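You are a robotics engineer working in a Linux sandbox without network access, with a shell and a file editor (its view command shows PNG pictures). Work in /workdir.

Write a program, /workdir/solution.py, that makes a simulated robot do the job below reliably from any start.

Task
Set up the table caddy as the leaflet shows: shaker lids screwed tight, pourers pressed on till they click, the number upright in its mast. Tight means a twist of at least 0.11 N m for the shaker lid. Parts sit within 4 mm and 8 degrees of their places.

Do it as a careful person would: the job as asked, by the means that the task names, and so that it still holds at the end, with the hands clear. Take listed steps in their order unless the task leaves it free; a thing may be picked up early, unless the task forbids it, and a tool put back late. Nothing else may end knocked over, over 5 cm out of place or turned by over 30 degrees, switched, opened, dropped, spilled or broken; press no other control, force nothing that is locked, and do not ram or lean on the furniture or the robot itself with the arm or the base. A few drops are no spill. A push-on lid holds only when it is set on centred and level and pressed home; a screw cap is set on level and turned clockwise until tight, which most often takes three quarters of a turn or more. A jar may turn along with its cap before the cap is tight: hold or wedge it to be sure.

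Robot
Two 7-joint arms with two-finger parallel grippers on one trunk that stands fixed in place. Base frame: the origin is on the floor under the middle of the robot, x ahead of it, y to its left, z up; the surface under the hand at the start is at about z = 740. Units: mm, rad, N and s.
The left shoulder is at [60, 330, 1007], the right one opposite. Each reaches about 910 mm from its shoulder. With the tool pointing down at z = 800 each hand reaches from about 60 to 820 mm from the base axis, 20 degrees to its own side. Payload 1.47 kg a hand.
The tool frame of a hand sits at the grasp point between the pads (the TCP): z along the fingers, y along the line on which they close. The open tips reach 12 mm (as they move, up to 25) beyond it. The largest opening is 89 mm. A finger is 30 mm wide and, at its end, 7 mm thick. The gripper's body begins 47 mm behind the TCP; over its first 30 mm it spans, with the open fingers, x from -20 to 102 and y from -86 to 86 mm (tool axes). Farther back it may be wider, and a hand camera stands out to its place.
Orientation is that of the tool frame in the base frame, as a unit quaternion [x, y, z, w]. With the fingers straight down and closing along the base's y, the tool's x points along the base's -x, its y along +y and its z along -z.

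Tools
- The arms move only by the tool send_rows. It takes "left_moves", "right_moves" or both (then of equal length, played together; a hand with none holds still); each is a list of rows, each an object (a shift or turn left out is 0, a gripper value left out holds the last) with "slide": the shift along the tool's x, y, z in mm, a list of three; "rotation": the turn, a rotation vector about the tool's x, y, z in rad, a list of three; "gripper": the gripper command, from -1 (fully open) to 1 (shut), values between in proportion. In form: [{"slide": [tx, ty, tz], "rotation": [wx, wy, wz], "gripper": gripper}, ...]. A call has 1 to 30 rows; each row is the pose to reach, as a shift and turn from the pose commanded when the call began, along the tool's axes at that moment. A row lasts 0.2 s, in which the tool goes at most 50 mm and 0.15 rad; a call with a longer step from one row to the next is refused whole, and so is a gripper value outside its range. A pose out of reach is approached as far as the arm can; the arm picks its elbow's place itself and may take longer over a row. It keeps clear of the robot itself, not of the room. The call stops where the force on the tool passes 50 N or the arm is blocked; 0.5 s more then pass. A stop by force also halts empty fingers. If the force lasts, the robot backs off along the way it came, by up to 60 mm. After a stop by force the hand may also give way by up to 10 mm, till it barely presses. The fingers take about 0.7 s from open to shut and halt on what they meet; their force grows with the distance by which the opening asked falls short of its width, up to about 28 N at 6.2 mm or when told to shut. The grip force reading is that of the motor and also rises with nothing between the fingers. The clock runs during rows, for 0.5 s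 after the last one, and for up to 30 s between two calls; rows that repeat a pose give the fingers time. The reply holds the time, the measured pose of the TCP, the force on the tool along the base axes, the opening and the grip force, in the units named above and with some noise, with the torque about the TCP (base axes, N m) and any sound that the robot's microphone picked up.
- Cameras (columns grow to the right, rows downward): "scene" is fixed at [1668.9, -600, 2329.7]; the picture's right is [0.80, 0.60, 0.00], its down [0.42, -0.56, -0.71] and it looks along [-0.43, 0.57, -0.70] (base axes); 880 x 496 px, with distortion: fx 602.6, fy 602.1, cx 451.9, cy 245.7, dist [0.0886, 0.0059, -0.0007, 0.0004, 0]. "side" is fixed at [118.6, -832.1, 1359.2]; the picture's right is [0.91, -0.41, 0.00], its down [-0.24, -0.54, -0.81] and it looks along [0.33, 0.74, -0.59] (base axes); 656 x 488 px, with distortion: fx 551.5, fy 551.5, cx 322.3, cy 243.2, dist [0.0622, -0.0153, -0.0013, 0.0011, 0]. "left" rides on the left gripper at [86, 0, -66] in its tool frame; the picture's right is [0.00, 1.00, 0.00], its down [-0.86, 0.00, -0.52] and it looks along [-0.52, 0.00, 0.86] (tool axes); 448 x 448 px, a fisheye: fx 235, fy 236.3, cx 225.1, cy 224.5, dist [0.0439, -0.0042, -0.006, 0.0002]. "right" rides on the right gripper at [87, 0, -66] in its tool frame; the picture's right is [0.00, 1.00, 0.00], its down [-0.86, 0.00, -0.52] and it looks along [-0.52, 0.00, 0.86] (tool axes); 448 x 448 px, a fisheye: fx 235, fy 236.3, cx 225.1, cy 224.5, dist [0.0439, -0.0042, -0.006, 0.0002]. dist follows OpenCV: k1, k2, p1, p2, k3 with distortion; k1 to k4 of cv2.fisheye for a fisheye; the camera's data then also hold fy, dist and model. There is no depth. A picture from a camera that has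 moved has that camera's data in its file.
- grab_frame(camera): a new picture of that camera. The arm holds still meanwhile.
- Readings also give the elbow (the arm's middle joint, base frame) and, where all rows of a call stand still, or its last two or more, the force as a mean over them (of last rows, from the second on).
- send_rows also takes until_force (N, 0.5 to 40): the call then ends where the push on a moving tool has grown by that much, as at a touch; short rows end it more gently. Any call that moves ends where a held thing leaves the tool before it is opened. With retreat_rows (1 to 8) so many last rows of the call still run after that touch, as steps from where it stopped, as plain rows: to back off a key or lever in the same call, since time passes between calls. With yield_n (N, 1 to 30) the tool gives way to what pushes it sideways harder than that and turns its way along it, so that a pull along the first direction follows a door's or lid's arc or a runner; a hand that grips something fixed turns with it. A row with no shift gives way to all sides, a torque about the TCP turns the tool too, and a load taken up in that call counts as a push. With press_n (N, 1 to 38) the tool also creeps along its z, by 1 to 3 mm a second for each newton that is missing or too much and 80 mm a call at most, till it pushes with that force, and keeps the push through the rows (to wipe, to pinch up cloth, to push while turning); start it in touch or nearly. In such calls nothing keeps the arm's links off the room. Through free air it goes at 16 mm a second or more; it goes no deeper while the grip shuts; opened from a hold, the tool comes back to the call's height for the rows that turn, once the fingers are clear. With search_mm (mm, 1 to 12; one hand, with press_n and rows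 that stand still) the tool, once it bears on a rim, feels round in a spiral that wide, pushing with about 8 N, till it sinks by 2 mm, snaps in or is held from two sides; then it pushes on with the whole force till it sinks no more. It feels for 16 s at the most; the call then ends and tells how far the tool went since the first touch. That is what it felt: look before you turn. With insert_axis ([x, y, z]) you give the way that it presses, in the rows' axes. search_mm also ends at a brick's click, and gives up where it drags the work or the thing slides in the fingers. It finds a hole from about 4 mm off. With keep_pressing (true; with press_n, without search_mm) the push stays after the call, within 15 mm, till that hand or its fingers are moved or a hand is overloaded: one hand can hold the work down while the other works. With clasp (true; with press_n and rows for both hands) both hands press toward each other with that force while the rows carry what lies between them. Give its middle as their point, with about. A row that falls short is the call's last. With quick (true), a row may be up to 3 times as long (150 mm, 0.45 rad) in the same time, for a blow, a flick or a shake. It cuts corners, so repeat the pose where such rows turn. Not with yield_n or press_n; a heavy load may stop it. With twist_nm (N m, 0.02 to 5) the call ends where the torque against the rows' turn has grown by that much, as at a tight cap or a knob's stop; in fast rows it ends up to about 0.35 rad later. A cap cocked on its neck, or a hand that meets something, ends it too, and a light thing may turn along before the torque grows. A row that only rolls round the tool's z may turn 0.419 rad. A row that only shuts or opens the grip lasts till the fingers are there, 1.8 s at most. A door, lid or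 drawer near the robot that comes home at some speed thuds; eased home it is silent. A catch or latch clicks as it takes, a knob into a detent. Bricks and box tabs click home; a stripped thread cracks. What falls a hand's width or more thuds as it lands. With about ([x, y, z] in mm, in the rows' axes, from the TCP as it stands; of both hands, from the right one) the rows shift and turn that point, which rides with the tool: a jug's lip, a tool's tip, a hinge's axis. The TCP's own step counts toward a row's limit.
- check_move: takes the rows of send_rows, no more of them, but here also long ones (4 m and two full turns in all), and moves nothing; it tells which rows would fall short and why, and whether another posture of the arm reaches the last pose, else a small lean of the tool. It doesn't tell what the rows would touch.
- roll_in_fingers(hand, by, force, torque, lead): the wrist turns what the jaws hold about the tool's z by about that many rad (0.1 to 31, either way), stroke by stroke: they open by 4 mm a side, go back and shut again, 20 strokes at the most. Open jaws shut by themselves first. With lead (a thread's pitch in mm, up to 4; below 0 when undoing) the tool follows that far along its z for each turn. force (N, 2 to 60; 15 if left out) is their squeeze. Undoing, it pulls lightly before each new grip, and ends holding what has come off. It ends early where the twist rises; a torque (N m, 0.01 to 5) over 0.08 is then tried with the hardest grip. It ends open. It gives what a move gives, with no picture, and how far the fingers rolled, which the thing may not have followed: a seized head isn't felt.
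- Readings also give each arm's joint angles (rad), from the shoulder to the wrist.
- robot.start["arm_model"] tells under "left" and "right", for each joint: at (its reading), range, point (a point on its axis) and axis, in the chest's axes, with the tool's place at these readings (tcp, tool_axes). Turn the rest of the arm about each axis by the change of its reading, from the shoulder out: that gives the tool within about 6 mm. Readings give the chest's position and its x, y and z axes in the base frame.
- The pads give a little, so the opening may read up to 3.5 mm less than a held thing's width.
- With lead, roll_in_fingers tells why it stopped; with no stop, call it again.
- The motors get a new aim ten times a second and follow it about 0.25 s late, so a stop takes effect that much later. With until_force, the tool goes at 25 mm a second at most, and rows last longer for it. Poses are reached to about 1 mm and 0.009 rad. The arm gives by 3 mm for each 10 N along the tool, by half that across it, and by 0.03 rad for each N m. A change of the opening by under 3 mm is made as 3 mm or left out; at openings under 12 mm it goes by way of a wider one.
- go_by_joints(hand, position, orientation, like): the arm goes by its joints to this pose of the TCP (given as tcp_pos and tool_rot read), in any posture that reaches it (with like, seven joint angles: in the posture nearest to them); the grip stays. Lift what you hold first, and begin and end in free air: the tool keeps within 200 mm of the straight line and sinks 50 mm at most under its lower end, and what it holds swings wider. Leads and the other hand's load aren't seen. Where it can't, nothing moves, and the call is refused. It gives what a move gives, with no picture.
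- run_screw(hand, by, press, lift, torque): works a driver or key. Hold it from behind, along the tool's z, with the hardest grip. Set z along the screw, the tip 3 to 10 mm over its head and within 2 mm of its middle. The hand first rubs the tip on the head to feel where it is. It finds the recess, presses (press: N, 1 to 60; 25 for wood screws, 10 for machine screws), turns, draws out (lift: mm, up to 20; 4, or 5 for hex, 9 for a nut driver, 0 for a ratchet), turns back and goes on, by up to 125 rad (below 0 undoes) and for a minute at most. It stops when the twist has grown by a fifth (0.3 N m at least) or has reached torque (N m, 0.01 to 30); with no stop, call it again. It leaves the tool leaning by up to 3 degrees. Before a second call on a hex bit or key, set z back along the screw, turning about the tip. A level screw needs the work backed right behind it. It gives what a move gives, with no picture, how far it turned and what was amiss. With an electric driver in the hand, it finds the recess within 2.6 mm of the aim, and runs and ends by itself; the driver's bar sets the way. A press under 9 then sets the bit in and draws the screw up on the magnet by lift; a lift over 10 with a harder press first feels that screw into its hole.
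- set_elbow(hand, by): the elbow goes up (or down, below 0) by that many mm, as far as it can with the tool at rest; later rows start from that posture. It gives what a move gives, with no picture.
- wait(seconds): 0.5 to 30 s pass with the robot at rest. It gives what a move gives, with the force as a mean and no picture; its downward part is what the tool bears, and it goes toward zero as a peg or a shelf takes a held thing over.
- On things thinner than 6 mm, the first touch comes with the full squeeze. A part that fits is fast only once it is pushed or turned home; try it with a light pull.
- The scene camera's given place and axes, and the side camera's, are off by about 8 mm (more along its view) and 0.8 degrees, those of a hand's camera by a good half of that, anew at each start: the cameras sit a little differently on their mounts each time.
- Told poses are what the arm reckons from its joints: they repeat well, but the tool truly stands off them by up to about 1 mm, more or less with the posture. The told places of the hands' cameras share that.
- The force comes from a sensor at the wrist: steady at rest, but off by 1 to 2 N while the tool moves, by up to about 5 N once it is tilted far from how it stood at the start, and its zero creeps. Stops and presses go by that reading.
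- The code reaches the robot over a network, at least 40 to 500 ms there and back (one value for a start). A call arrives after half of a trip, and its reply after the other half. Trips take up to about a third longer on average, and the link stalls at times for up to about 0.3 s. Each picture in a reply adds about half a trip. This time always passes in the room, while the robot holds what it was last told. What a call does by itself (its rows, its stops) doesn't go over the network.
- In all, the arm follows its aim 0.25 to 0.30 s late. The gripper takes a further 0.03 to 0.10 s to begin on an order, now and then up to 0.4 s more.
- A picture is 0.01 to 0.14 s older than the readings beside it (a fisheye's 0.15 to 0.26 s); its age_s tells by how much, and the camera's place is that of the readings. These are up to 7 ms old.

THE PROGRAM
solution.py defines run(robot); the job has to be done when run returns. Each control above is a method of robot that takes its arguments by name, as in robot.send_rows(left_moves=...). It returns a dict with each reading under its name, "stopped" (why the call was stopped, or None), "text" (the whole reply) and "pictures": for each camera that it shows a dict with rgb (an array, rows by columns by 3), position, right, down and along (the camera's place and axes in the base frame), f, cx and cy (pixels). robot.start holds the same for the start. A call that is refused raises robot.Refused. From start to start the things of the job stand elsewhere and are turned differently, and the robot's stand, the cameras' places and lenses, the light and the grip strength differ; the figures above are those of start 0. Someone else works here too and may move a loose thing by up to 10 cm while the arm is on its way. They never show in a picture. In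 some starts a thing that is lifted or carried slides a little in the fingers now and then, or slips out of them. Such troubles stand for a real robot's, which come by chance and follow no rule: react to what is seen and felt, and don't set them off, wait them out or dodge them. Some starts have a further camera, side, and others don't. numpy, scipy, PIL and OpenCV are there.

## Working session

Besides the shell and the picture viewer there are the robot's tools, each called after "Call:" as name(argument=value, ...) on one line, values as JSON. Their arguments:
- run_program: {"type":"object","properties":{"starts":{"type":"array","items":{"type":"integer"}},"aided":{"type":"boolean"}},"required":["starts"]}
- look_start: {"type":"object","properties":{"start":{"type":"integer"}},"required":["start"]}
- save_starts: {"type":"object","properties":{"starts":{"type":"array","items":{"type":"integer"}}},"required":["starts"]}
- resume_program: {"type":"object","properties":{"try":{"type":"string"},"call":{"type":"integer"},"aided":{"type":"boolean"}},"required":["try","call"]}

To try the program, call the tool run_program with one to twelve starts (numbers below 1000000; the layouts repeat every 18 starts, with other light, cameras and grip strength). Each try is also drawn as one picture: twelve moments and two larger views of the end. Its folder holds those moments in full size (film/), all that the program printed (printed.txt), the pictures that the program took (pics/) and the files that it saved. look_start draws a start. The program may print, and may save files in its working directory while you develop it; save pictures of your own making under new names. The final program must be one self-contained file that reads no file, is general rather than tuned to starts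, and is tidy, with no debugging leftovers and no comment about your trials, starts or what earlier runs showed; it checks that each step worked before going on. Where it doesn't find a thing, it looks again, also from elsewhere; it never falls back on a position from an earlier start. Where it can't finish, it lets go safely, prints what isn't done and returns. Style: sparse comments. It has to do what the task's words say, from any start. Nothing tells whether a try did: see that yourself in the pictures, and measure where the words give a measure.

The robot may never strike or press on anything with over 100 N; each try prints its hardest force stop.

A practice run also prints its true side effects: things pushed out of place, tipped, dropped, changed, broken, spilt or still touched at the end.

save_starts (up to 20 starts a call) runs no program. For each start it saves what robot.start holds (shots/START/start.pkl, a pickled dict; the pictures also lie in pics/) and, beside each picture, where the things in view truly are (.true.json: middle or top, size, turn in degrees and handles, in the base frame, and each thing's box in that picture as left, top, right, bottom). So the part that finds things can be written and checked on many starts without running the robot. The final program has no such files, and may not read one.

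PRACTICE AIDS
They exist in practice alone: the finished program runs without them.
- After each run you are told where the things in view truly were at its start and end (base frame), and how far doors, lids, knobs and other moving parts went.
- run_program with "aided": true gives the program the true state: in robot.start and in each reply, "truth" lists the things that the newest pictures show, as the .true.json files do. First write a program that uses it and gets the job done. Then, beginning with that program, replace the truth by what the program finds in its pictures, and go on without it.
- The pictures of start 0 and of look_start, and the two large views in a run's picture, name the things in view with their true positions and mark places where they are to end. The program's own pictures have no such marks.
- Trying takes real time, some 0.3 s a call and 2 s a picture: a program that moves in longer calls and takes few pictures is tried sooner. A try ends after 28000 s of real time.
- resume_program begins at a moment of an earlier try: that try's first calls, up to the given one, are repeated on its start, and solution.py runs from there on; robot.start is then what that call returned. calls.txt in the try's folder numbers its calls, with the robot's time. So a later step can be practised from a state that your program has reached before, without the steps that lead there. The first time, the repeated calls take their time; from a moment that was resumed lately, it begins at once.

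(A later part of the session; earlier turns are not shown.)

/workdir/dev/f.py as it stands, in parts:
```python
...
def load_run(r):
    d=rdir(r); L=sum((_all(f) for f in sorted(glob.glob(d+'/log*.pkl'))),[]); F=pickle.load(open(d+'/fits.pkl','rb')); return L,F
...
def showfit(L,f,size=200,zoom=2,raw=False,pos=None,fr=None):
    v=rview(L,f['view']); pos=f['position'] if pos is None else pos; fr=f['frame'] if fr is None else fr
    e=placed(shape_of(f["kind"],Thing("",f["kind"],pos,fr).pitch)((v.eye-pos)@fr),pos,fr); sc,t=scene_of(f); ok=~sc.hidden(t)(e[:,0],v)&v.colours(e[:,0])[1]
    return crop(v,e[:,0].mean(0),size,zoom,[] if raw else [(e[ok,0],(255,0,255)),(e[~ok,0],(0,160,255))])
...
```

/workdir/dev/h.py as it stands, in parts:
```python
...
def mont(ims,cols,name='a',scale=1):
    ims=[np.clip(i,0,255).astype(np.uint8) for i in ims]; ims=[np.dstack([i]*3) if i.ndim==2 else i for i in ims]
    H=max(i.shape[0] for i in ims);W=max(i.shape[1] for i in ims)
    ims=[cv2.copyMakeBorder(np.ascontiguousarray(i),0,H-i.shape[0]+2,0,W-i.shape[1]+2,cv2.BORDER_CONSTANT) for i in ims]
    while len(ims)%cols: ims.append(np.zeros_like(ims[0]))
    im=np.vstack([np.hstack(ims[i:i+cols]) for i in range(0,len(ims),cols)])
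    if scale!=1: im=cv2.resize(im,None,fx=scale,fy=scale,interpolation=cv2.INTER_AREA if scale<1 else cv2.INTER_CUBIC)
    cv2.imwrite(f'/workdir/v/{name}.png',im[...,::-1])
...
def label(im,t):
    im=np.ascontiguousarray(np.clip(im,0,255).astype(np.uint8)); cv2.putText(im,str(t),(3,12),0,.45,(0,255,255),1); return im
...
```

Call:
run_program(starts=[164,177,178,165,169,162,163,174])

```text
start 164: the program ran to its end; ended at 1281 s after 788 calls; force stops 0; side effects: none; picture: runs/044_start164/film.png
truly, at the start (base frame, mm): table caddy middle [580.0, 44.0, 756.0], turned 3.0 degrees; cheese shaker middle [564.0, -154.0, 777.0], turned 171.0 degrees; chili shaker middle [623.0, 349.0, 777.0], turned -175.0 degrees; herb shaker middle [654.0, -143.0, 777.0], turned 123.0 degrees; oil cruet middle [704.0, 274.0, 793.0], turned 93.0 degrees; vinegar cruet middle [753.0, 166.0, 793.0], turned -63.0 degrees; number mast middle [719.0, -248.0, 815.0], turned -79.0 degrees; table number card middle [735.0, -332.0, 776.0], turned -79.0 degrees; shaker lid middle [504.0, -320.0, 749.0], turned -142.0 degrees; shaker lid middle [501.0, -416.0, 749.0], turned -140.0 degrees; shaker lid middle [610.0, -361.0, 749.0], turned 131.0 degrees; pourer middle [530.0, -247.0, 755.0], turned 161.0 degrees; pourer middle [746.0, -98.0, 755.0], turned -55.0 degrees
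truly, at the end (base frame, mm): table caddy middle [578.0, 49.0, 756.0], turned 1.0 degrees; cheese shaker middle [510.0, 12.0, 785.0], turned -79.0 degrees; chili shaker middle [579.0, 16.0, 785.0], turned 171.0 degrees; herb shaker middle [647.0, 16.0, 785.0], turned 125.0 degrees; oil cruet middle [510.0, 85.0, 801.0], turned 103.0 degrees; vinegar cruet middle [646.0, 87.0, 801.0], turned -113.0 degrees; number mast middle [577.0, 86.0, 818.0], turned 1.0 degrees; table number card middle [577.0, 86.0, 907.0], turned 1.0 degrees; shaker lid middle [647.0, 16.0, 819.0], turned -13.0 degrees; shaker lid middle [579.0, 16.0, 819.0], turned 34.0 degrees; shaker lid middle [510.0, 12.0, 819.0], turned 65.0 degrees; pourer middle [646.0, 87.0, 863.0], turned 72.0 degrees; pourer middle [510.0, 85.0, 863.0], turned 133.0 degrees; portion collar middle [540.0, 480.0, 746.0], turned -90.0 degrees; portion collar middle [540.0, 545.0, 746.0], turned -90.0 degrees; guide bush middle [550.0, 620.0, 747.0], turned -90.0 degrees
Trouble: not found: lid
Trouble: the cheese is not where it was

start 177: the program ran to its end; ended at 1074 s after 617 calls; force stops 0; side effects: none; picture: runs/044_start177/film.png
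truly, at the start (base frame, mm): table caddy middle [455.0, -55.0, 756.0], turned -94.0 degrees; cheese shaker middle [445.0, 192.0, 777.0], turned -73.0 degrees; chili shaker middle [328.0, 71.0, 777.0], turned 16.0 degrees; herb shaker middle [492.0, 275.0, 777.0], turned -109.0 degrees; oil cruet middle [486.0, 102.0, 793.0], turned -147.0 degrees; vinegar cruet middle [343.0, 215.0, 793.0], turned -17.0 degrees; number mast middle [516.0, -218.0, 815.0], turned -89.0 degrees; table number card middle [517.0, -303.0, 776.0], turned -89.0 degrees; shaker lid middle [401.0, -390.0, 749.0], turned 31.0 degrees; shaker lid middle [302.0, -307.0, 749.0], turned -113.0 degrees; shaker lid middle [304.0, -43.0, 749.0], turned 73.0 degrees; pourer middle [606.0, -287.0, 755.0], turned -69.0 degrees; pourer middle [373.0, -198.0, 755.0], turned -4.0 degrees; number holder middle [517.0, -263.0, 751.0], turned -89.0 degrees; caddy leaflet middle [666.0, 65.0, 873.0], turned -92.0 degrees
truly, at the end (base frame, mm): table caddy middle [455.0, -55.0, 756.0], turned -94.0 degrees; cheese shaker middle [426.0, 15.0, 785.0], turned -86.0 degrees; chili shaker middle [421.0, -53.0, 785.0], turned -16.0 degrees; herb shaker middle [415.0, -121.0, 785.0], turned -128.0 degrees; oil cruet middle [497.0, 10.0, 801.0], turned -147.0 degrees; vinegar cruet middle [486.0, -126.0, 801.0], turned -17.0 degrees; number mast middle [492.0, -58.0, 818.0], turned -94.0 degrees; table number card middle [492.0, -58.0, 907.0], turned -94.0 degrees; shaker lid middle [421.0, -53.0, 819.0], turned -31.0 degrees; shaker lid middle [415.0, -121.0, 819.0], turned 146.0 degrees; shaker lid middle [426.0, 15.0, 819.0], turned -109.0 degrees; pourer middle [497.0, 10.0, 863.0], turned 139.0 degrees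; pourer middle [486.0, -126.0, 863.0], turned 59.0 degrees; portion collar middle [340.0, 480.0, 746.0], turned -90.0 degrees; portion collar middle [340.0, 545.0, 746.0], turned -90.0 degrees; pump knob middle [440.0, 435.0, 751.0], turned -90.0 degrees

start 178: the program ran to its end; ended at 1053 s after 598 calls; force stops 0; side effects: none; picture: runs/044_start178/film.png
truly, at the start (base frame, mm): table caddy middle [525.0, -142.0, 756.0], turned -92.0 degrees; cheese shaker middle [432.0, 80.0, 777.0], turned -168.0 degrees; chili shaker middle [379.0, -81.0, 777.0], turned 109.0 degrees; herb shaker middle [455.0, 227.0, 777.0], turned 50.0 degrees; oil cruet middle [592.0, 167.0, 793.0], turned -15.0 degrees; vinegar cruet middle [643.0, -149.0, 793.0], turned -96.0 degrees; number mast middle [567.0, -349.0, 815.0], turned -96.0 degrees; table number card middle [558.0, -434.0, 776.0], turned -96.0 degrees; shaker lid middle [390.0, -518.0, 749.0], turned -91.0 degrees; shaker lid middle [373.0, -221.0, 749.0], turned 50.0 degrees; shaker lid middle [545.0, -557.0, 749.0], turned -152.0 degrees; pourer middle [710.0, -511.0, 755.0], turned 90.0 degrees; pourer middle [653.0, -300.0, 755.0], turned 86.0 degrees; number holder middle [562.0, -394.0, 751.0], turned -96.0 degrees
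truly, at the end (base frame, mm): table caddy middle [525.0, -141.0, 756.0], turned -92.0 degrees; cheese shaker middle [492.0, -72.0, 785.0], turned -179.0 degrees; chili shaker middle [491.0, -140.0, 785.0], turned 113.0 degrees; herb shaker middle [489.0, -207.0, 785.0], turned 53.0 degrees; oil cruet middle [564.0, -75.0, 801.0], turned -20.0 degrees; vinegar cruet middle [561.0, -210.0, 801.0], turned -96.0 degrees; number mast middle [562.0, -142.0, 818.0], turned -92.0 degrees; table number card middle [562.0, -143.0, 907.0], turned -92.0 degrees; shaker lid middle [489.0, -207.0, 819.0], turned -128.0 degrees; shaker lid middle [492.0, -72.0, 819.0], turned -151.0 degrees; shaker lid middle [491.0, -140.0, 819.0], turned 94.0 degrees; pourer middle [564.0, -75.0, 863.0], turned -50.0 degrees; pourer middle [561.0, -210.0, 863.0], turned -40.0 degrees; portion collar middle [440.0, 445.0, 746.0], turned -90.0 degrees; portion collar middle [440.0, 380.0, 746.0], turned -90.0 degrees; guide bush middle [450.0, 520.0, 747.0], turned -90.0 degrees

start 165: the program ran to its end; ended at 1138 s after 716 calls; force stops 0; side effects: none; picture: runs/044_start165/film.png
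truly, at the start (base frame, mm): table caddy middle [498.0, -48.0, 756.0], turned 88.0 degrees; cheese shaker middle [489.0, 168.0, 777.0], turned 15.0 degrees; chili shaker middle [412.0, 196.0, 777.0], turned -75.0 degrees; herb shaker middle [283.0, 123.0, 777.0], turned 125.0 degrees; oil cruet middle [359.0, 62.0, 793.0], turned 22.0 degrees; vinegar cruet middle [310.0, 210.0, 793.0], turned 14.0 degrees; number mast middle [505.0, -220.0, 815.0], turned -90.0 degrees; table number card middle [505.0, -305.0, 776.0], turned -90.0 degrees; shaker lid middle [330.0, -439.0, 749.0], turned -76.0 degrees; shaker lid middle [376.0, -269.0, 749.0], turned 50.0 degrees; shaker lid middle [328.0, -33.0, 749.0], turned 146.0 degrees; pourer middle [269.0, -279.0, 755.0], turned -43.0 degrees; pourer middle [627.0, -269.0, 755.0], turned 25.0 degrees; number holder middle [505.0, -265.0, 751.0], turned -90.0 degrees; caddy leaflet middle [688.0, 18.0, 873.0], turned -91.0 degrees; pump knob middle [440.0, 435.0, 751.0], turned -90.0 degrees
truly, at the end (base frame, mm): table caddy middle [499.0, -48.0, 756.0], turned 89.0 degrees; cheese shaker middle [531.0, -117.0, 785.0], turned -148.0 degrees; chili shaker middle [534.0, -49.0, 785.0], turned -104.0 degrees; herb shaker middle [534.0, 19.0, 785.0], turned 78.0 degrees; oil cruet middle [461.0, -115.0, 801.0], turned 21.0 degrees; vinegar cruet middle [464.0, 22.0, 801.0], turned 15.0 degrees; number mast middle [463.0, -47.0, 818.0], turned -91.0 degrees; table number card middle [462.0, -48.0, 907.0], turned -92.0 degrees; shaker lid middle [534.0, 19.0, 819.0], turned -153.0 degrees; shaker lid middle [531.0, -117.0, 819.0], turned 46.0 degrees; shaker lid middle [534.0, -49.0, 819.0], turned -44.0 degrees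; pourer middle [461.0, -115.0, 863.0], turned 126.0 degrees; pourer middle [464.0, 22.0, 863.0], turned 131.0 degrees; portion collar middle [340.0, 480.0, 746.0], turned -90.0 degrees; portion collar middle [340.0, 545.0, 746.0], turned -90.0 degrees; pump knob middle [440.0, 435.0, 751.0], turned -90.0 degrees
Trouble: the mast slipped out of the hand

start 169: the program ran to its end; ended at 2756 s after 1587 calls; force stops 0; side effects: none; picture: runs/044_start169/film.png
truly, at the start (base frame, mm): table caddy middle [555.0, 10.0, 756.0], turned 152.0 degrees; cheese shaker middle [512.0, 208.0, 777.0], turned 1.0 degrees; chili shaker middle [686.0, 284.0, 777.0], turned -38.0 degrees; herb shaker middle [658.0, 205.0, 777.0], turned -74.0 degrees; oil cruet middle [737.0, 82.0, 793.0], turned -31.0 degrees; vinegar cruet middle [741.0, -21.0, 793.0], turned 54.0 degrees; number mast middle [716.0, -255.0, 815.0], turned -91.0 degrees; table number card middle [715.0, -340.0, 776.0], turned -91.0 degrees; shaker lid middle [619.0, -186.0, 749.0], turned -92.0 degrees; shaker lid middle [849.0, -277.0, 749.0], turned -2.0 degrees; shaker lid middle [697.0, -474.0, 749.0], turned 106.0 degrees; pourer middle [604.0, -290.0, 755.0], turned -43.0 degrees; pourer middle [478.0, -166.0, 755.0], turned -38.0 degrees; number holder middle [716.0, -300.0, 751.0], turned -91.0 degrees; portion collar middle [540.0, 480.0, 746.0], turned -90.0 degrees; pump knob middle [640.0, 435.0, 751.0], turned -90.0 degrees
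truly, at the end (base frame, mm): table caddy middle [556.0, 16.0, 756.0], turned 148.0 degrees; cheese shaker middle [632.0, 8.0, 785.0], turned -114.0 degrees; chili shaker middle [575.0, 45.0, 785.0], turned -67.0 degrees; herb shaker middle [518.0, 81.0, 785.0], turned 68.0 degrees; oil cruet middle [594.0, -52.0, 801.0], turned -111.0 degrees; vinegar cruet middle [479.0, 22.0, 801.0], turned 117.0 degrees; number mast middle [726.0, -255.0, 815.0], turned -91.0 degrees; table number card middle [715.0, -340.0, 776.0], turned -91.0 degrees; shaker lid middle [575.0, 45.0, 819.0], turned 168.0 degrees; shaker lid middle [518.0, 81.0, 819.0], turned -29.0 degrees; shaker lid middle [632.0, 8.0, 819.0], turned 178.0 degrees; pourer middle [479.0, 22.0, 863.0], turned 145.0 degrees; pourer middle [594.0, -52.0, 863.0], turned -80.0 degrees; portion collar middle [540.0, 480.0, 746.0], turned -90.0 degrees; portion collar middle [540.0, 545.0, 746.0], turned -90.0 degrees; guide bush middle [550.0, 620.0, 747.0], turned -90.0 degrees
Trouble: the herbs slipped out of the hand
Trouble: no grasp takes the herbs to its place
Trouble: the lid is not where it was
Trouble: the lid does not get tight
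Trouble: the mast slipped out of the hand
Trouble: not found: mast
Trouble: the mast is not where it was
Trouble: not found: mast
Trouble: not found: mast
Trouble: the mast is not where it was
Trouble: not found: mast
Trouble: not found: mast
Not done: mast in its socket; number card in the mast; final check

start 162: the program ran to its end; ended at 1157 s after 700 calls; force stops 0; side effects: none; picture: runs/044_start162/film.png
truly, at the start (base frame, mm): table caddy middle [349.0, -108.0, 756.0], turned 173.0 degrees; cheese shaker middle [357.0, 268.0, 777.0], turned 34.0 degrees; chili shaker middle [524.0, 119.0, 777.0], turned 66.0 degrees; herb shaker middle [332.0, 129.0, 777.0], turned -65.0 degrees; oil cruet middle [370.0, 24.0, 793.0], turned 67.0 degrees; vinegar cruet middle [510.0, -9.0, 793.0], turned -47.0 degrees; number mast middle [503.0, -246.0, 815.0], turned -96.0 degrees; table number card middle [494.0, -330.0, 776.0], turned -96.0 degrees; shaker lid middle [322.0, -335.0, 749.0], turned -35.0 degrees; shaker lid middle [577.0, -235.0, 749.0], turned 84.0 degrees; shaker lid middle [410.0, -291.0, 749.0], turned -101.0 degrees; pourer middle [300.0, -265.0, 755.0], turned 7.0 degrees; pourer middle [383.0, -478.0, 755.0], turned 168.0 degrees; number holder middle [498.0, -290.0, 751.0], turned -96.0 degrees; caddy leaflet middle [692.0, 30.0, 873.0], turned -88.0 degrees
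truly, at the end (base frame, mm): table caddy middle [348.0, -111.0, 756.0], turned 173.0 degrees; cheese shaker middle [419.0, -84.0, 785.0], turned 38.0 degrees; chili shaker middle [352.0, -77.0, 785.0], turned 16.0 degrees; herb shaker middle [285.0, -67.0, 785.0], turned -132.0 degrees; oil cruet middle [412.0, -156.0, 801.0], turned 67.0 degrees; vinegar cruet middle [277.0, -138.0, 801.0], turned -46.0 degrees; number mast middle [344.0, -148.0, 818.0], turned 173.0 degrees; table number card middle [345.0, -148.0, 907.0], turned 173.0 degrees; shaker lid middle [352.0, -77.0, 819.0], turned -174.0 degrees; shaker lid middle [419.0, -84.0, 819.0], turned -92.0 degrees; shaker lid middle [285.0, -67.0, 819.0], turned 85.0 degrees; pourer middle [277.0, -138.0, 863.0], turned 99.0 degrees; pourer middle [412.0, -156.0, 863.0], turned -89.0 degrees; portion collar middle [340.0, 480.0, 746.0], turned -90.0 degrees; portion collar middle [340.0, 545.0, 746.0], turned -90.0 degrees; pump knob middle [440.0, 435.0, 751.0], turned -90.0 degrees
Trouble: the cheese is not where it was

start 163: the program ran to its end; ended at 1184 s after 699 calls; force stops 0; side effects: none; picture: runs/044_start163/film.png
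truly, at the start (base frame, mm): table caddy middle [629.0, -37.0, 756.0], turned -91.0 degrees; cheese shaker middle [749.0, -54.0, 777.0], turned 104.0 degrees; chili shaker middle [596.0, 263.0, 777.0], turned 101.0 degrees; herb shaker middle [720.0, 145.0, 777.0], turned 130.0 degrees; oil cruet middle [488.0, -92.0, 793.0], turned 13.0 degrees; vinegar cruet middle [559.0, 170.0, 793.0], turned -119.0 degrees; number mast middle [722.0, -267.0, 815.0], turned -110.0 degrees; table number card middle [693.0, -346.0, 776.0], turned -110.0 degrees; shaker lid middle [441.0, 86.0, 749.0], turned -144.0 degrees; shaker lid middle [574.0, -315.0, 749.0], turned 63.0 degrees; shaker lid middle [483.0, -210.0, 749.0], turned -44.0 degrees; pourer middle [466.0, -442.0, 755.0], turned -171.0 degrees; pourer middle [572.0, -199.0, 755.0], turned -145.0 degrees; number holder middle [707.0, -309.0, 751.0], turned -110.0 degrees
truly, at the end (base frame, mm): table caddy middle [628.0, -36.0, 756.0], turned -90.0 degrees; cheese shaker middle [592.0, 33.0, 785.0], turned -111.0 degrees; chili shaker middle [593.0, -36.0, 785.0], turned 75.0 degrees; herb shaker middle [592.0, -105.0, 785.0], turned -13.0 degrees; oil cruet middle [666.0, 32.0, 801.0], turned 13.0 degrees; vinegar cruet middle [666.0, -103.0, 801.0], turned -148.0 degrees; number mast middle [665.0, -36.0, 818.0], turned -90.0 degrees; table number card middle [665.0, -36.0, 907.0], turned -90.0 degrees; shaker lid middle [592.0, 33.0, 819.0], turned -149.0 degrees; shaker lid middle [593.0, -36.0, 819.0], turned -123.0 degrees; shaker lid middle [592.0, -105.0, 819.0], turned 163.0 degrees; pourer middle [666.0, -103.0, 863.0], turned -82.0 degrees; pourer middle [666.0, 32.0, 863.0], turned 143.0 degrees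; portion collar middle [540.0, 480.0, 746.0], turned -90.0 degrees; portion collar middle [540.0, 545.0, 746.0], turned -90.0 degrees; guide bush middle [550.0, 620.0, 747.0], turned -90.0 degrees

start 174: the program ran to its end; ended at 2360 s after 1222 calls; force stops 0; side effects: none; picture: runs/044_start174/film.png
truly, at the start (base frame, mm): table caddy middle [581.0, -135.0, 756.0], turned -84.0 degrees; cheese shaker middle [505.0, 233.0, 777.0], turned 123.0 degrees; chili shaker middle [607.0, 62.0, 777.0], turned 62.0 degrees; herb shaker middle [418.0, -51.0, 777.0], turned 113.0 degrees; oil cruet middle [526.0, 82.0, 793.0], turned 47.0 degrees; vinegar cruet middle [433.0, 54.0, 793.0], turned -69.0 degrees; number mast middle [539.0, -298.0, 815.0], turned -94.0 degrees; table number card middle [534.0, -383.0, 776.0], turned -94.0 degrees; shaker lid middle [420.0, -286.0, 749.0], turned 84.0 degrees; shaker lid middle [481.0, -526.0, 749.0], turned 39.0 degrees; shaker lid middle [378.0, -364.0, 749.0], turned -144.0 degrees; pourer middle [638.0, -512.0, 755.0], turned 126.0 degrees; pourer middle [405.0, -187.0, 755.0], turned 39.0 degrees; caddy leaflet middle [788.0, -87.0, 873.0], turned -88.0 degrees; number holder middle [536.0, -343.0, 751.0], turned -94.0 degrees
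truly, at the end (base frame, mm): table caddy middle [583.0, -135.0, 756.0], turned -84.0 degrees; cheese shaker middle [542.0, -72.0, 785.0], turned 17.0 degrees; chili shaker middle [547.0, -137.0, 785.0], turned -118.0 degrees; herb shaker middle [556.0, -207.0, 785.0], turned 50.0 degrees; oil cruet middle [614.0, -63.0, 801.0], turned 46.0 degrees; vinegar cruet middle [627.0, -198.0, 801.0], turned -69.0 degrees; number mast middle [620.0, -131.0, 818.0], turned -84.0 degrees; table number card middle [622.0, -131.0, 907.0], turned -84.0 degrees; shaker lid middle [547.0, -137.0, 819.0], turned 178.0 degrees; shaker lid middle [542.0, -72.0, 819.0], turned -138.0 degrees; shaker lid middle [556.0, -207.0, 819.0], turned 54.0 degrees; pourer middle [627.0, -198.0, 863.0], turned -63.0 degrees; pourer middle [614.0, -63.0, 863.0], turned -112.0 degrees; portion collar middle [440.0, 445.0, 746.0], turned -90.0 degrees; portion collar middle [440.0, 380.0, 746.0], turned -90.0 degrees; guide bush middle [450.0, 520.0, 747.0], turned -90.0 degrees
Trouble: the pourer slipped out of the hand
Trouble: the pourer slipped out of the hand
Trouble: the pourer is not where it was
Trouble: the pourer is not where it was
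Trouble: the pourer is not where it was
Trouble: the pourer is not where it was
```

```bash
cd /workdir && ./n.sh 044 | cut -c1-1500; cat n.sh
```

```text
--- /workdir/runs/044_start162
[75 126s] Lost the cheese is not where it was;[491 845s] == restage pourer ;[558 947s] == restage pourer ;[684 1137s] == inspect;[700 1157s] end real 1451;
--- /workdir/runs/044_start163
[455 801s] == restage pourer ;[528 913s] == restage pourer ;[681 1159s] == inspect;[699 1184s] end real 1562;
--- /workdir/runs/044_start164
[70 89s] not found: lid;[140 229s] Lost the cheese is not where it was;[543 920s] == restage pourer ;[616 1026s] == restage pourer ;[763 1249s] == inspect;[788 1281s] end real 1587;
--- /workdir/runs/044_start165
[491 813s] == restage pourer ;[574 940s] the mast slipped out of the hand;[698 1115s] == inspect;[716 1138s] end real 1475;
--- /workdir/runs/044_start169
[135 240s] the herbs slipped out of the hand;[195 322s] == restage herbs ;[195 322s] == restage herbs ;[209 385s] no grasp takes the herbs to its place;[270 468s] == restage herbs ;[329 602s] Lost the lid is not where it was;[846 1524s] the lid does not get tight;[913 1620s] == grip_again ;[1118 1987s] the mast slipped out of the hand;[1184 2082s] not found: mast;[1253 2209s] Lost the mast is not where it was;[1320 2306s] not found: mast;[1384 2410s] not found: mast;[1453 2536s] Lost the mast is not where it was;[1520 2633s] not found: mast;[1584 2736s] not found: mast;[1587 2756s] end real 3195;
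--- /workdir/runs/044_start174
[481 998s] the pourer slipped out of the hand;[542 1094s] == restage pourer ;[560 1145s] the pourer slipped out of the hand;[627 1252s] == restage pourer ;[716 1433s] == restage pourer ;[745 1485s] Lost the pourer is not where it was;[811 1592s] == restage pourer ;[834 1652s] Lost the pourer is not where it was;[902 1757s] == restage pourer ;[926 1816s] Lost the pourer is not where it was;[993 1922s] == restage pourer ;[1016 1980s] Lost the pourer is not where it was;[1082 2086s] == restage pourer ;[1204 2330s] == inspect;[1222 2360s] end real 2671;
--- /workdir/runs/044_start177
[467 830s] == restage pourer ;[599 1049s] == inspect;[617 1074s] end real 1384;
--- /workdir/runs/044_start178
[580 1026s] == inspect;[598 1052s] end real 1330;
#!/bin/bash
# n.sh RUN [from [to]] : brief notes; with from: all lines of these calls
for d in /workdir/runs/$1*; do echo "--- $d"
if [ -z "$2" ]; then grep -E "TROUBLE|DROP|Error|REFUSED|end real|== (restage|follow_caddy|grip_again|put_back|lay_down|inspect)" $d/notes.txt | sed 's/TROUBLE //; s/Trouble //' | cut -c1-110 | tr '\n' ';'; echo
elif [ "$2" = s ]; then grep -E "==|TAKE|TROUBLE|DROP|calibrate|Error|no way|REFUSED|end real|stock" $d/notes.txt | grep -vE "== (bring|confirm|clear)" | awk -v a=${3:-0} -v b=${4:-99999} '{n=substr($1,2)+0; if(n>=a&&n<=b)print}' | cut -c1-260
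else awk -v a=$2 -v b=${3:-99999} '{n=substr($1,2)+0; if(n>=a&&n<=b)print}' $d/notes.txt | sed 's/the force on the tool changed by as much as was asked.*/FORCE/; s/  */ /g' | cut -c1-200; fi; done
```

```bash
cd /workdir && ./n.sh 044_start169 1108 1120 | cut -c1-190; ./n.sh 044_start169 1184 1184 | grep -i "mast\|stock" | cut -c1-150; ./n.sh 044_start169 1247 1254 | grep -i "mast" | cut -c1-170; cat src/30_models.py | sed -n '1,50p;68,202p'
```

```text
--- /workdir/runs/044_start169
[1108 1971s] > r 0 {'off': 0.4} [ 685.7 -218.4 954.1] -60.9 0.2 F [0.8, -2.0, 0.6] Tz -0.01 w 35.6 j 0.2 0.6 -0.0 1.2 0.0 1.3 1.2 
[1109 1973s] > r 0 {'off': 0.7} [ 716.3 -254.3 954. ] -90.6 0.0 F [0.9, -1.9, 0.6] Tz -0.01 w 35.6 j 0.1 0.7 -0.1 1.0 0.0 1.4 1.7 
[1110 1975s] > r 8 {'until_force': 12} [ 716.3 -254.3 928.8] -90.5 0.1 F [1.1, -1.8, 0.5] Tz -0.01 w 35.6 j 0.1 0.7 -0.1 1.1 0.0 1.3 1.7 
[1111 1975s] look 122
[1111 1975s] fit 417 holder v 122 (12, 12, 0, 0, 0, 4) score 0.76 seen 0.92 d [0.7 0.4 0. ] 
[1111 1975s] fit 418 holder v 122 (2.5, 2.5, 2.5, 0, 0, 0.6666666666666666) score 0.78 seen 0.92 d [ 0.9 0.4 -1.4] 
[1111 1975s] fit 419 holder v 122 (2.5, 2.5, 2.5, 0, 0, 0.6666666666666666) score 0.78 seen 0.92 d [ 0.9 0.4 -1.4] 
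[1111 1975s] fit 420 mast v 122 (0, 4, 0, 0, 0, 6) score 0.63 seen 0.92 d [-0. -0.6 0. ] 
[1111 1975s] fit 421 mast v 122 (0.0, 2.5, 2.5, 0, 0, 1.0) score 0.61 seen 0.92 d [-0. -0.6 2.8] 
[1111 1975s] fit 422 mast v 122 (0.0, 2.5, 2.5, 0, 0, 1.0) score 0.60 seen 0.92 d [-0. -0.6 2.8] 
[1112 1977s] > r 3 [ 715.4 -254.7 917. ] -91.0 0.1 F [0.6, -1.7, 0.4] Tz 0.0 w 35.6 j 0.1 0.7 -0.1 1.1 0.0 1.3 1.7 
[1113 1980s] > r 9 {'until_force': 8} [ 715.6 -255. 884.2] -91.0 0.1 F [0.9, -2.0, 0.4] Tz 0.0 w 35.6 j 0.1 0.8 -0.1 1.2 0.0 1.2 1.7 
[1114 1980s] look 123
[1114 1980s] fit 423 mast v 123 (0, 5, 0, 0, 0, 6) score 0.61 seen 0.92 d [-0. -0.2 0. ] 
[1114 1980s] fit 424 mast v 123 (0.0, 2.5, 2.5, 0, 0, 1.0) score 0.58 seen 0.90 d [ 0. -0.2 1.8] 
[1114 1980s] fit 425 mast v 123 (0.0, 2.5, 2.5, 0, 0, 1.0) score 0.58 seen 0.90 d [-0. -0.2 1.8] 
[1115 1982s] > r 1 {'g': 1} [ 715.6 -255. 884.4] -91.0 0.1 F [0.7, -2.1, 0.4] Tz 0.0 w 12.1 j 0.1 0.8 -0.1 1.2 0.0 1.2 1.7 
[1116 1983s] > r 5 [ 715.6 -254.9 912.3] -91.0 0.1 F [0.7, -2.1, -0.1] Tz -0.01 w 12.1 j 0.1 0.7 -0.1 1.1 0.0 1.3 1.7 
[1116 1983s] == bring right 
[1117 1985s] > r 3 [ 715.7 -254.5 937.3] -91.0 0.1 F [0.7, -1.9, 0.5] Tz -0.01 w 0.0 j 0.1 0.7 -0.1 1.1 0.0 1.3 1.7 the held thing left the tool; the commanded pose is now the 
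[1118 1987s] > r 0 {'seconds': 1} [ 715.7 -254.5 937.2] -91.0 0.1 F [0.8, -1.9, 0.3] Tz -0.01 w 0.0 j 0.1 0.7 -0.1 1.1 0.0 1.3 1.7 
[1118 1987s] TROUBLE Trouble the mast slipped out of the hand
[1118 1987s] == clear
[1119 1989s] > r 6 [ 715.6 -254.6 982.7] -91.0 -0.0 F [0.6, -1.6, 0.4] Tz -0.01 w 0.0 j 0.1 0.7 -0.1 0.9 0.0 1.5 1.7 
[1120 1990s] > r 3 [ 715.3 -254.5 1010.5] -91.0 -0.0 F [0.6, -2.3, 0.4] Tz -0.02 w 0.0 j 0.1 0.8 -0.1 0.8 0.0 1.6 1.7 
[1184 2082s] fit 427 mast v 132 (4, 4, 0, 0, 0, 4) score 0.26 seen 3.43 d [-3.9 2.1 0. ] 
[1184 2082s] fit 428 mast v 126 (4, 4, 0, 0, 0, 4) score 0.18 seen 3.70 d [0.3 1.5 0. ] 
[1184 2082s] stock ['mast'] caddy(556,16) shelf(1232,14) cabinet(202,-906) leaflet(808,30) holder(716,-299) chili*(575,45) cheese*(632,8) card*(715,-3
[1184 2082s] TROUBLE Trouble not found: mast
[1247 2186s] fit 430 mast v 148 (4, 4, 0, 0, 0, 4) score 0.39 seen 1.79 d [-3.5 -1.1 0. ] 
[1247 2186s] fit 431 mast v 140 (4, 4, 0, 0, 0, 4) score 0.24 seen 3.64 d [0.1 0.5 0. ] 
[1247 2186s] == seat_mast mast
[1247 2186s] TAKE mast right cost 1.1 yaw -91 lean 0 set 328
[1253 2209s] fit 435 mast v 150 (0, 4, 0, 0, 0, 6) score 0.22 seen 0.92 d [-0. 4.5 0. ] 
[1253 2209s] fit 436 mast v 150 (0.0, 2.5, 2.5, 0, 0, 1.0) score 0.18 seen 0.92 d [ 0. -0.9 0.4] 
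[1253 2209s] fit 437 mast v 150 (0.0, 2.5, 2.5, 0, 0, 1.0) score 0.23 seen 0.92 d [-0. 4.3 3.3] 
[1253 2209s] TROUBLE Lost the mast is not where it was


# ---------------------------------------------------------------- shapes, each as the edges seen from an eye

CADDY_TOP = TABLE + 32
WELLS = {'cheese': (-68, -35), 'chili': (0, -35), 'herbs': (68, -35), 'oil': (-68, 37), 'vinegar': (68, 37)}
SHAKERS, CRUETS = ('cheese', 'chili', 'herbs'), ('oil', 'vinegar')
JARS, FLAT = ('shaker', 'cruet'), ('mast', 'card')
SOCKET = (0, 37)
# Where a part can sit: on what, and where its foot then is.
SEATS = {**{jar: {'caddy': (*well, 8)} for jar, well in WELLS.items()},
         'lid': dict.fromkeys(SHAKERS, (0, 0, 62)), 'pourer': dict.fromkeys(CRUETS, (0, 0, 94)),
         'mast': {'holder': (-45, 0, 5), 'caddy': (*SOCKET, 8)}, 'card': {'holder': (40, 0, 5), 'mast': (0, 0, 128)}}
CADDY_RIM = np.vstack([oblong(210, 140, 32, step=5), oblong(21, 13, 32, SOCKET)]
                      + [ring(25 if jar in SHAKERS else 22, 32, well, 4) for jar, well in WELLS.items()])
LID_HOLES = [(0, 0)] + [tuple(10.5 * heading(k * PI / 4)[:2]) for k in range(8)]


def facing(edges, eye, side=1):
    return edges[side * np.einsum('ni,ni->n', np.cross(edges[:, 1], UP), eye - edges[:, 0]) > 0]


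def silhouette(corners, eye, step=2.0):
    """Outline of the convex body with these corners."""
    rays = corners - eye
    along = rays.mean(0) / np.linalg.norm(rays.mean(0))
    across = np.linalg.svd(along[None])[2][1:]
    order = cv2.convexHull((rays @ across.T / (rays @ along)[:, None]).astype(np.float32), returnPoints=False)[:, 0]
    return np.vstack([line(a, b, step) for a, b in zip(corners[order], corners[np.roll(order, -1)])])


def round_body(*profile):
    return np.vstack([ring(radius, z)[:, 0] for radius, z in profile])


def block(length, width, low, high):
    return np.array([(a * length / 2, b * width / 2, z) for a in (-1, 1) for b in (-1, 1) for z in (low, high)])


def flanks(profile, eye):
    edges = silhouette(round_body(*profile), eye)
    return edges[np.abs(edges[:, 1, 2]) > 0.3]


LID_BODY = round_body((23.5, 0), (23.5, 13), (22, 16), (15, 18))
LABELS = {'shaker': (24.15, 22, 50), 'cruet': (21.15, 33.6, 67.6)}
FILLINGS = {'shaker': round_body((21.5, 4), (21.2, 52), (18.2, 63), (18, 66.5)),
            'cruet': round_body((18.5, 3.5), (18.7, 71.5), (12, 82.5))}




def lying_jar_shape(eye, kind):
    _, low, high = LABELS[kind]
    filling = silhouette(FILLINGS[kind], eye)
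    return np.vstack([filling[(filling[:, 0, 2] < low - 1) | (filling[:, 0, 2] > high + 1)], label_shape(eye, kind)])


def lid_shape(eye):
    return np.vstack([ring(2.3, 18.3, hole) for hole in LID_HOLES] + [silhouette(LID_BODY, eye, 3)])


def cup_shape(eye):
    """A lid that is not upright."""
    rim = [ring(22.5, step=3)] if eye[2] < 0 else []
    return np.vstack(rim + [silhouette(LID_BODY, eye, 3)])


def pourer_shape(eye):
    return np.vstack([silhouette(round_body((14.8, 0), (14.8, 15.6), (9.3, 19.7)), eye), flanks([(3.2, 24), (2.1, 42)], eye)])


def end_edges(eye, x, width, heights):
    """The short edges across a flat thing's near end, densely, as they alone tell where it is along its length."""
    x = np.copysign(x, eye[0])
    return [line((x, -width / 2, z), (x, width / 2, z), width / 9) for z in heights if abs(eye[0]) > abs(x) + 2 * abs(eye[1])]


def mast_shape(eye):
    post = np.vstack([silhouette(block(20, 12, 0, 123), eye, 3), *end_edges(eye, 10, 10, [0])])
    rays = eye - post[:, 0]
    by_head = post[:, 0] + rays * (141 - post[:, 0, 2:]) / np.maximum(rays[:, 2:], 1)
    slot = [oblong(62, 4, 141, step=2)] if eye[2] > 141 + 2 * abs(eye[1]) else []
    return np.vstack([silhouette(block(68, 12, 123, 141), eye), *end_edges(eye, 34, 10, (123, 141)), *slot,
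                      post[(post[:, 0, 2] < 121) & (np.abs(by_head[:, :2]) > (34, 6)).any(1)]])


def card_shape(eye):
    return np.vstack([silhouette(block(60, 3, 0, 62), eye), *end_edges(eye, 30, 2, (0, 62))])


def holder_shape(eye):
    return np.vstack([oblong(160, 50, 22, step=4), facing(oblong(160, 50, step=8), eye)])


def standing(z, yaw=0.0):
    return lambda v: (np.array([v[0], v[1], z]), spin(v[2] if len(v) > 2 else yaw))


def resting(kind, pitch=0):
    """A part on the counter: the place of its grip point and its yaw."""
    def pose(values):
        yaw = values[2] if len(values) > 2 else 0.0
        frame = spin(yaw + PI / 2) @ Rotation.from_rotvec([pitch * DEG, 0, 0]).as_matrix() if pitch else spin(yaw)
        foot = values[:2] - GRIP_HEIGHT[kind] * frame[:2, 2]
        return np.r_[foot, TABLE + RESTS[kind][pitch]], frame
    return pose


def leaflet_shape(eye):
    return oblong(420, 300.7, step=8)[..., [0, 2, 1]] + [(0, 0, 150.3), (0, 0, 0)]


def leaning(values):
    """The leaflet's face: the middle of its lower edge and the way it runs."""
    return np.array([*values[:2], TABLE]), spin(values[2]) @ Rotation.from_rotvec([-28.2 * DEG, 0, 0]).as_matrix()


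SHAPES = {'caddy': caddy_shape, 'shaker': shaker_shape, 'cruet': cruet_shape, 'lid': lid_shape, 'pourer': pourer_shape,
          'mast': mast_shape, 'card': card_shape, 'holder': holder_shape, 'leaflet': leaflet_shape}
# Upright prisms in a thing's own axes: half length, half width, corner radius, bottom, top.
SOLIDS = {'caddy': [(105, 70, 0, 0, 32)], 'shaker': [(24, 24, 24, 0, 57), (21, 21, 21, 57, 74)],
          'cruet': [(21, 21, 21, 0, 85), (13, 13, 13, 85, 107)], 'lid': [(23.5, 23.5, 23.5, 0, 18)],
          'pourer': [(15, 15, 15, 0, 19), (3, 3, 3, 19, 42)], 'mast': [(10, 6, 0, 0, 123), (34, 6, 0, 123, 141)],
          'card': [(30, 1.5, 0, 0, 62)], 'holder': [(80, 25, 0, 0, 22)], 'leaflet': [(210, 40, 0, -50, 301)],
          'shelf': [(300, 900, 0, 85, 135), (220, 900, 0, 135, 700)], 'cabinet': [(225, 350, 0, -50, 190)],
          'hand': [(90, 90, 90, -20, 300)]}
WIDTHS = {'shaker': 48, 'cruet': 41.5, 'lid': 46.7, 'pourer': 29.8, 'mast': 12, 'card': 3}
GRIP_HEIGHT = {'shaker': 51, 'cruet': 70, 'lid': 7, 'pourer': 8, 'mast': 130, 'card': 48}
# How a part can rest: the angle of its axis from the upright in degrees, and the height of its foot then.
RESTS = {'shaker': {0: 0, 90: 24}, 'cruet': {0: 0, 90: 21}, 'lid': {0: 0, 90: 23.5, 180: 18.3},
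         'pourer': {0: 0, 90: 15, 116: 20.2}, 'mast': {0: 0, 90: 6}, 'card': {0: 0, 90: 1.5}}


def shape_of(kind, pitch):
    if pitch and kind in JARS:
        return lambda eye: lying_jar_shape(eye, kind)
    return cup_shape if pitch and kind == 'lid' else SHAPES[kind]


@dataclass(eq=False)
class Thing:
    name: str
    kind: str
    position: np.ndarray
    frame: np.ndarray
    base: object = None
    closed: bool = False

    @property
    def pitch(self):
        """The angle of the rest that is nearest to how it is now."""
        return max(RESTS.get(self.kind, [0]), key=lambda pitch: -abs(np.cos(pitch * DEG) - self.frame[2, 2]))

    @property
    def lying(self):
        return 0 < self.pitch < 180

    @property
    def yaw(self):
        way = self.frame[:, 2 if self.lying else 0]
        return np.arctan2(way[1], way[0])

    @property
    def width(self):
        """Between the jaws; a flat thing that lies is gripped by its ends."""
        return 2 * SOLIDS[self.kind][-1][0] if self.kind in FLAT and self.lying else WIDTHS[self.kind]

    @property
    def jaws(self):
        return min(self.width + (24 if self.kind in FLAT else 19), OPEN)

    def point(self, x=0.0, y=0.0, z=0.0):
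        return self.position + self.frame @ [x, y, z]

    def distance(self, points):
        local = (points - self.point(y=40 if self.kind == 'leaflet' else 0)) @ self.frame
        x, y, z = np.abs(local[..., 0]), np.abs(local[..., 1]), local[..., 2]
        distances = [beyond(beyond(x - length + radius, y - width + radius) - radius, np.maximum(low - z, z - high))
                     for length, width, radius, low, high in SOLIDS[self.kind]]
        return np.min(distances, 0)


def beyond(a, b):
    return np.sqrt(np.maximum(a, 0) ** 2 + np.maximum(b, 0) ** 2) + np.minimum(np.maximum(a, b), 0)
```

```bash
cd /workdir/dev && cat > /tmp/g.py <<'EOF'
from f import *
L,F=load_run('044_start169')
ims=[label(showfit(L,F[k],200,2,raw),f"{k}") for k,raw in ((420,1),(435,1),(435,0))]
for i in (130,132,133,134,146,148):
    f=dict(F[427],view=i); ims.append(label(showfit(L,f,200,2,False,*f['start']),i))
mont(ims,3)
EOF
PYTHONPATH=.:$PYTHONPATH python3 /tmp/g.py; cd ..; ./n.sh 044_start165 570 575 | cut -c1-150;  ./n.sh 044_start165 576 700 | grep -i "mast" | cut -c1-170 | head -20
```

```text
--- /workdir/runs/044_start165
[570 936s] > r 9 {'until_force': 8} [ 505.9 -220.1 884. ] 89.9 0.3 F [-0.7, 0.7, 0.8] Tz -0.01 w 36.1 j 0.4 0.1 -0.2 2.2 0.0 0.9 -1.3 
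[571 936s] look 65
[571 936s] fit 361 mast v 65 (0, 5, 0, 0, 0, 6) score 0.62 seen 0.92 d [-0. 0.3 0. ] 
[571 936s] fit 362 mast v 65 (0.0, 2.5, 2.5, 0, 0, 1.0) score 0.62 seen 0.92 d [-0. 0.3 0.3] 
[571 936s] fit 363 mast v 65 (0.0, 2.5, 2.5, 0, 0, 1.0) score 0.62 seen 0.92 d [0. 0.3 0.3] 
[572 937s] > r 1 {'g': 1} [ 505.8 -220.1 884. ] 89.9 0.3 F [-0.7, 0.6, 0.8] Tz -0.01 w 12.0 j 0.4 0.1 -0.2 2.2 0.0 0.9 -1.3 
[573 938s] > r 5 [ 506. -219.7 911.9] 89.9 0.3 F [-0.6, 1.0, 0.6] Tz -0.01 w 0.0 j 0.4 0.0 -0.2 2.2 0.0 0.9 -1.3 the held thing left the tool; the com
[574 940s] > r 0 {'seconds': 1} [ 506. -219.7 911.9] 89.9 0.3 F [-0.7, 1.0, 0.6] Tz -0.01 w 0.0 j 0.4 0.0 -0.2 2.2 0.0 0.9 -1.3 
[574 940s] TROUBLE Trouble the mast slipped out of the hand
[574 940s] == clear
[575 942s] > r 6 [ 505.7 -220. 957.4] 89.9 0.3 F [-0.5, 0.9, 0.8] Tz -0.01 w 0.0 j 0.4 -0.0 -0.2 2.1 0.0 1.1 -1.3 
[640 1018s] fit 365 mast v 74 (4, 4, 0, 0, 0, 4) score 0.62 seen 3.61 d [-0.7 0.8 0. ] 
[640 1018s] fit 366 mast v 68 (4, 4, 0, 0, 0, 4) score 0.22 seen 3.78 d [-0.7 -4.9 0. ] 
[640 1018s] == seat_mast mast
[640 1018s] TAKE mast right cost 0.0 yaw 90 lean 0 set 449
[649 1038s] fit 370 mast v 79 (0, 4, 0, 0, 0, 6) score 0.66 seen 0.92 d [ 0. -0.3 0. ] 
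[649 1038s] fit 371 mast v 79 (0.0, 2.5, 2.5, 0, 0, 1.0) score 0.65 seen 0.92 d [-0. -0.3 -0.9] 
[649 1038s] fit 372 mast v 79 (0.0, 2.5, 2.5, 0, 0, 1.0) score 0.65 seen 0.92 d [ 0. -0.3 -0.9] 
[652 1042s] fit 373 mast v 80 (0, 5, 0, 0, 0, 6) score 0.63 seen 0.92 d [-0. 0. 0.] 
[652 1042s] fit 374 mast v 80 (0.0, 2.5, 2.5, 0, 0, 1.0) score 0.63 seen 0.92 d [ 0. 0. -0.2] 
[652 1042s] fit 375 mast v 80 (0.0, 2.5, 2.5, 0, 0, 1.0) score 0.63 seen 0.92 d [-0. 0. -0.2] 
[659 1053s] HELD 377 mast v 81 0.54 0.54 0.57 0.54 0.57 0.48 0.53 d [ 0. -0.5 1.3] 
[669 1067s] fit 399 mast v 83 (4, 4, 0, 0, 0, 4) score 0.63 seen 0.90 d [-0.1 -0. 0. ] 
[684 1086s] fit 426 mast v 86 (0, 5, 0, 0, 0, 6) score 0.72 seen 0.97 d [-0. 0.2 0. ] 
[684 1086s] fit 427 mast v 86 (0.0, 2.5, 2.5, 0, 0, 1.0) score 0.72 seen 0.97 d [-0. 0.2 -2.1] 
[684 1086s] fit 428 mast v 86 (0.0, 2.5, 2.5, 0, 0, 1.0) score 0.72 seen 0.97 d [-0. 0.2 -2.2] 
```

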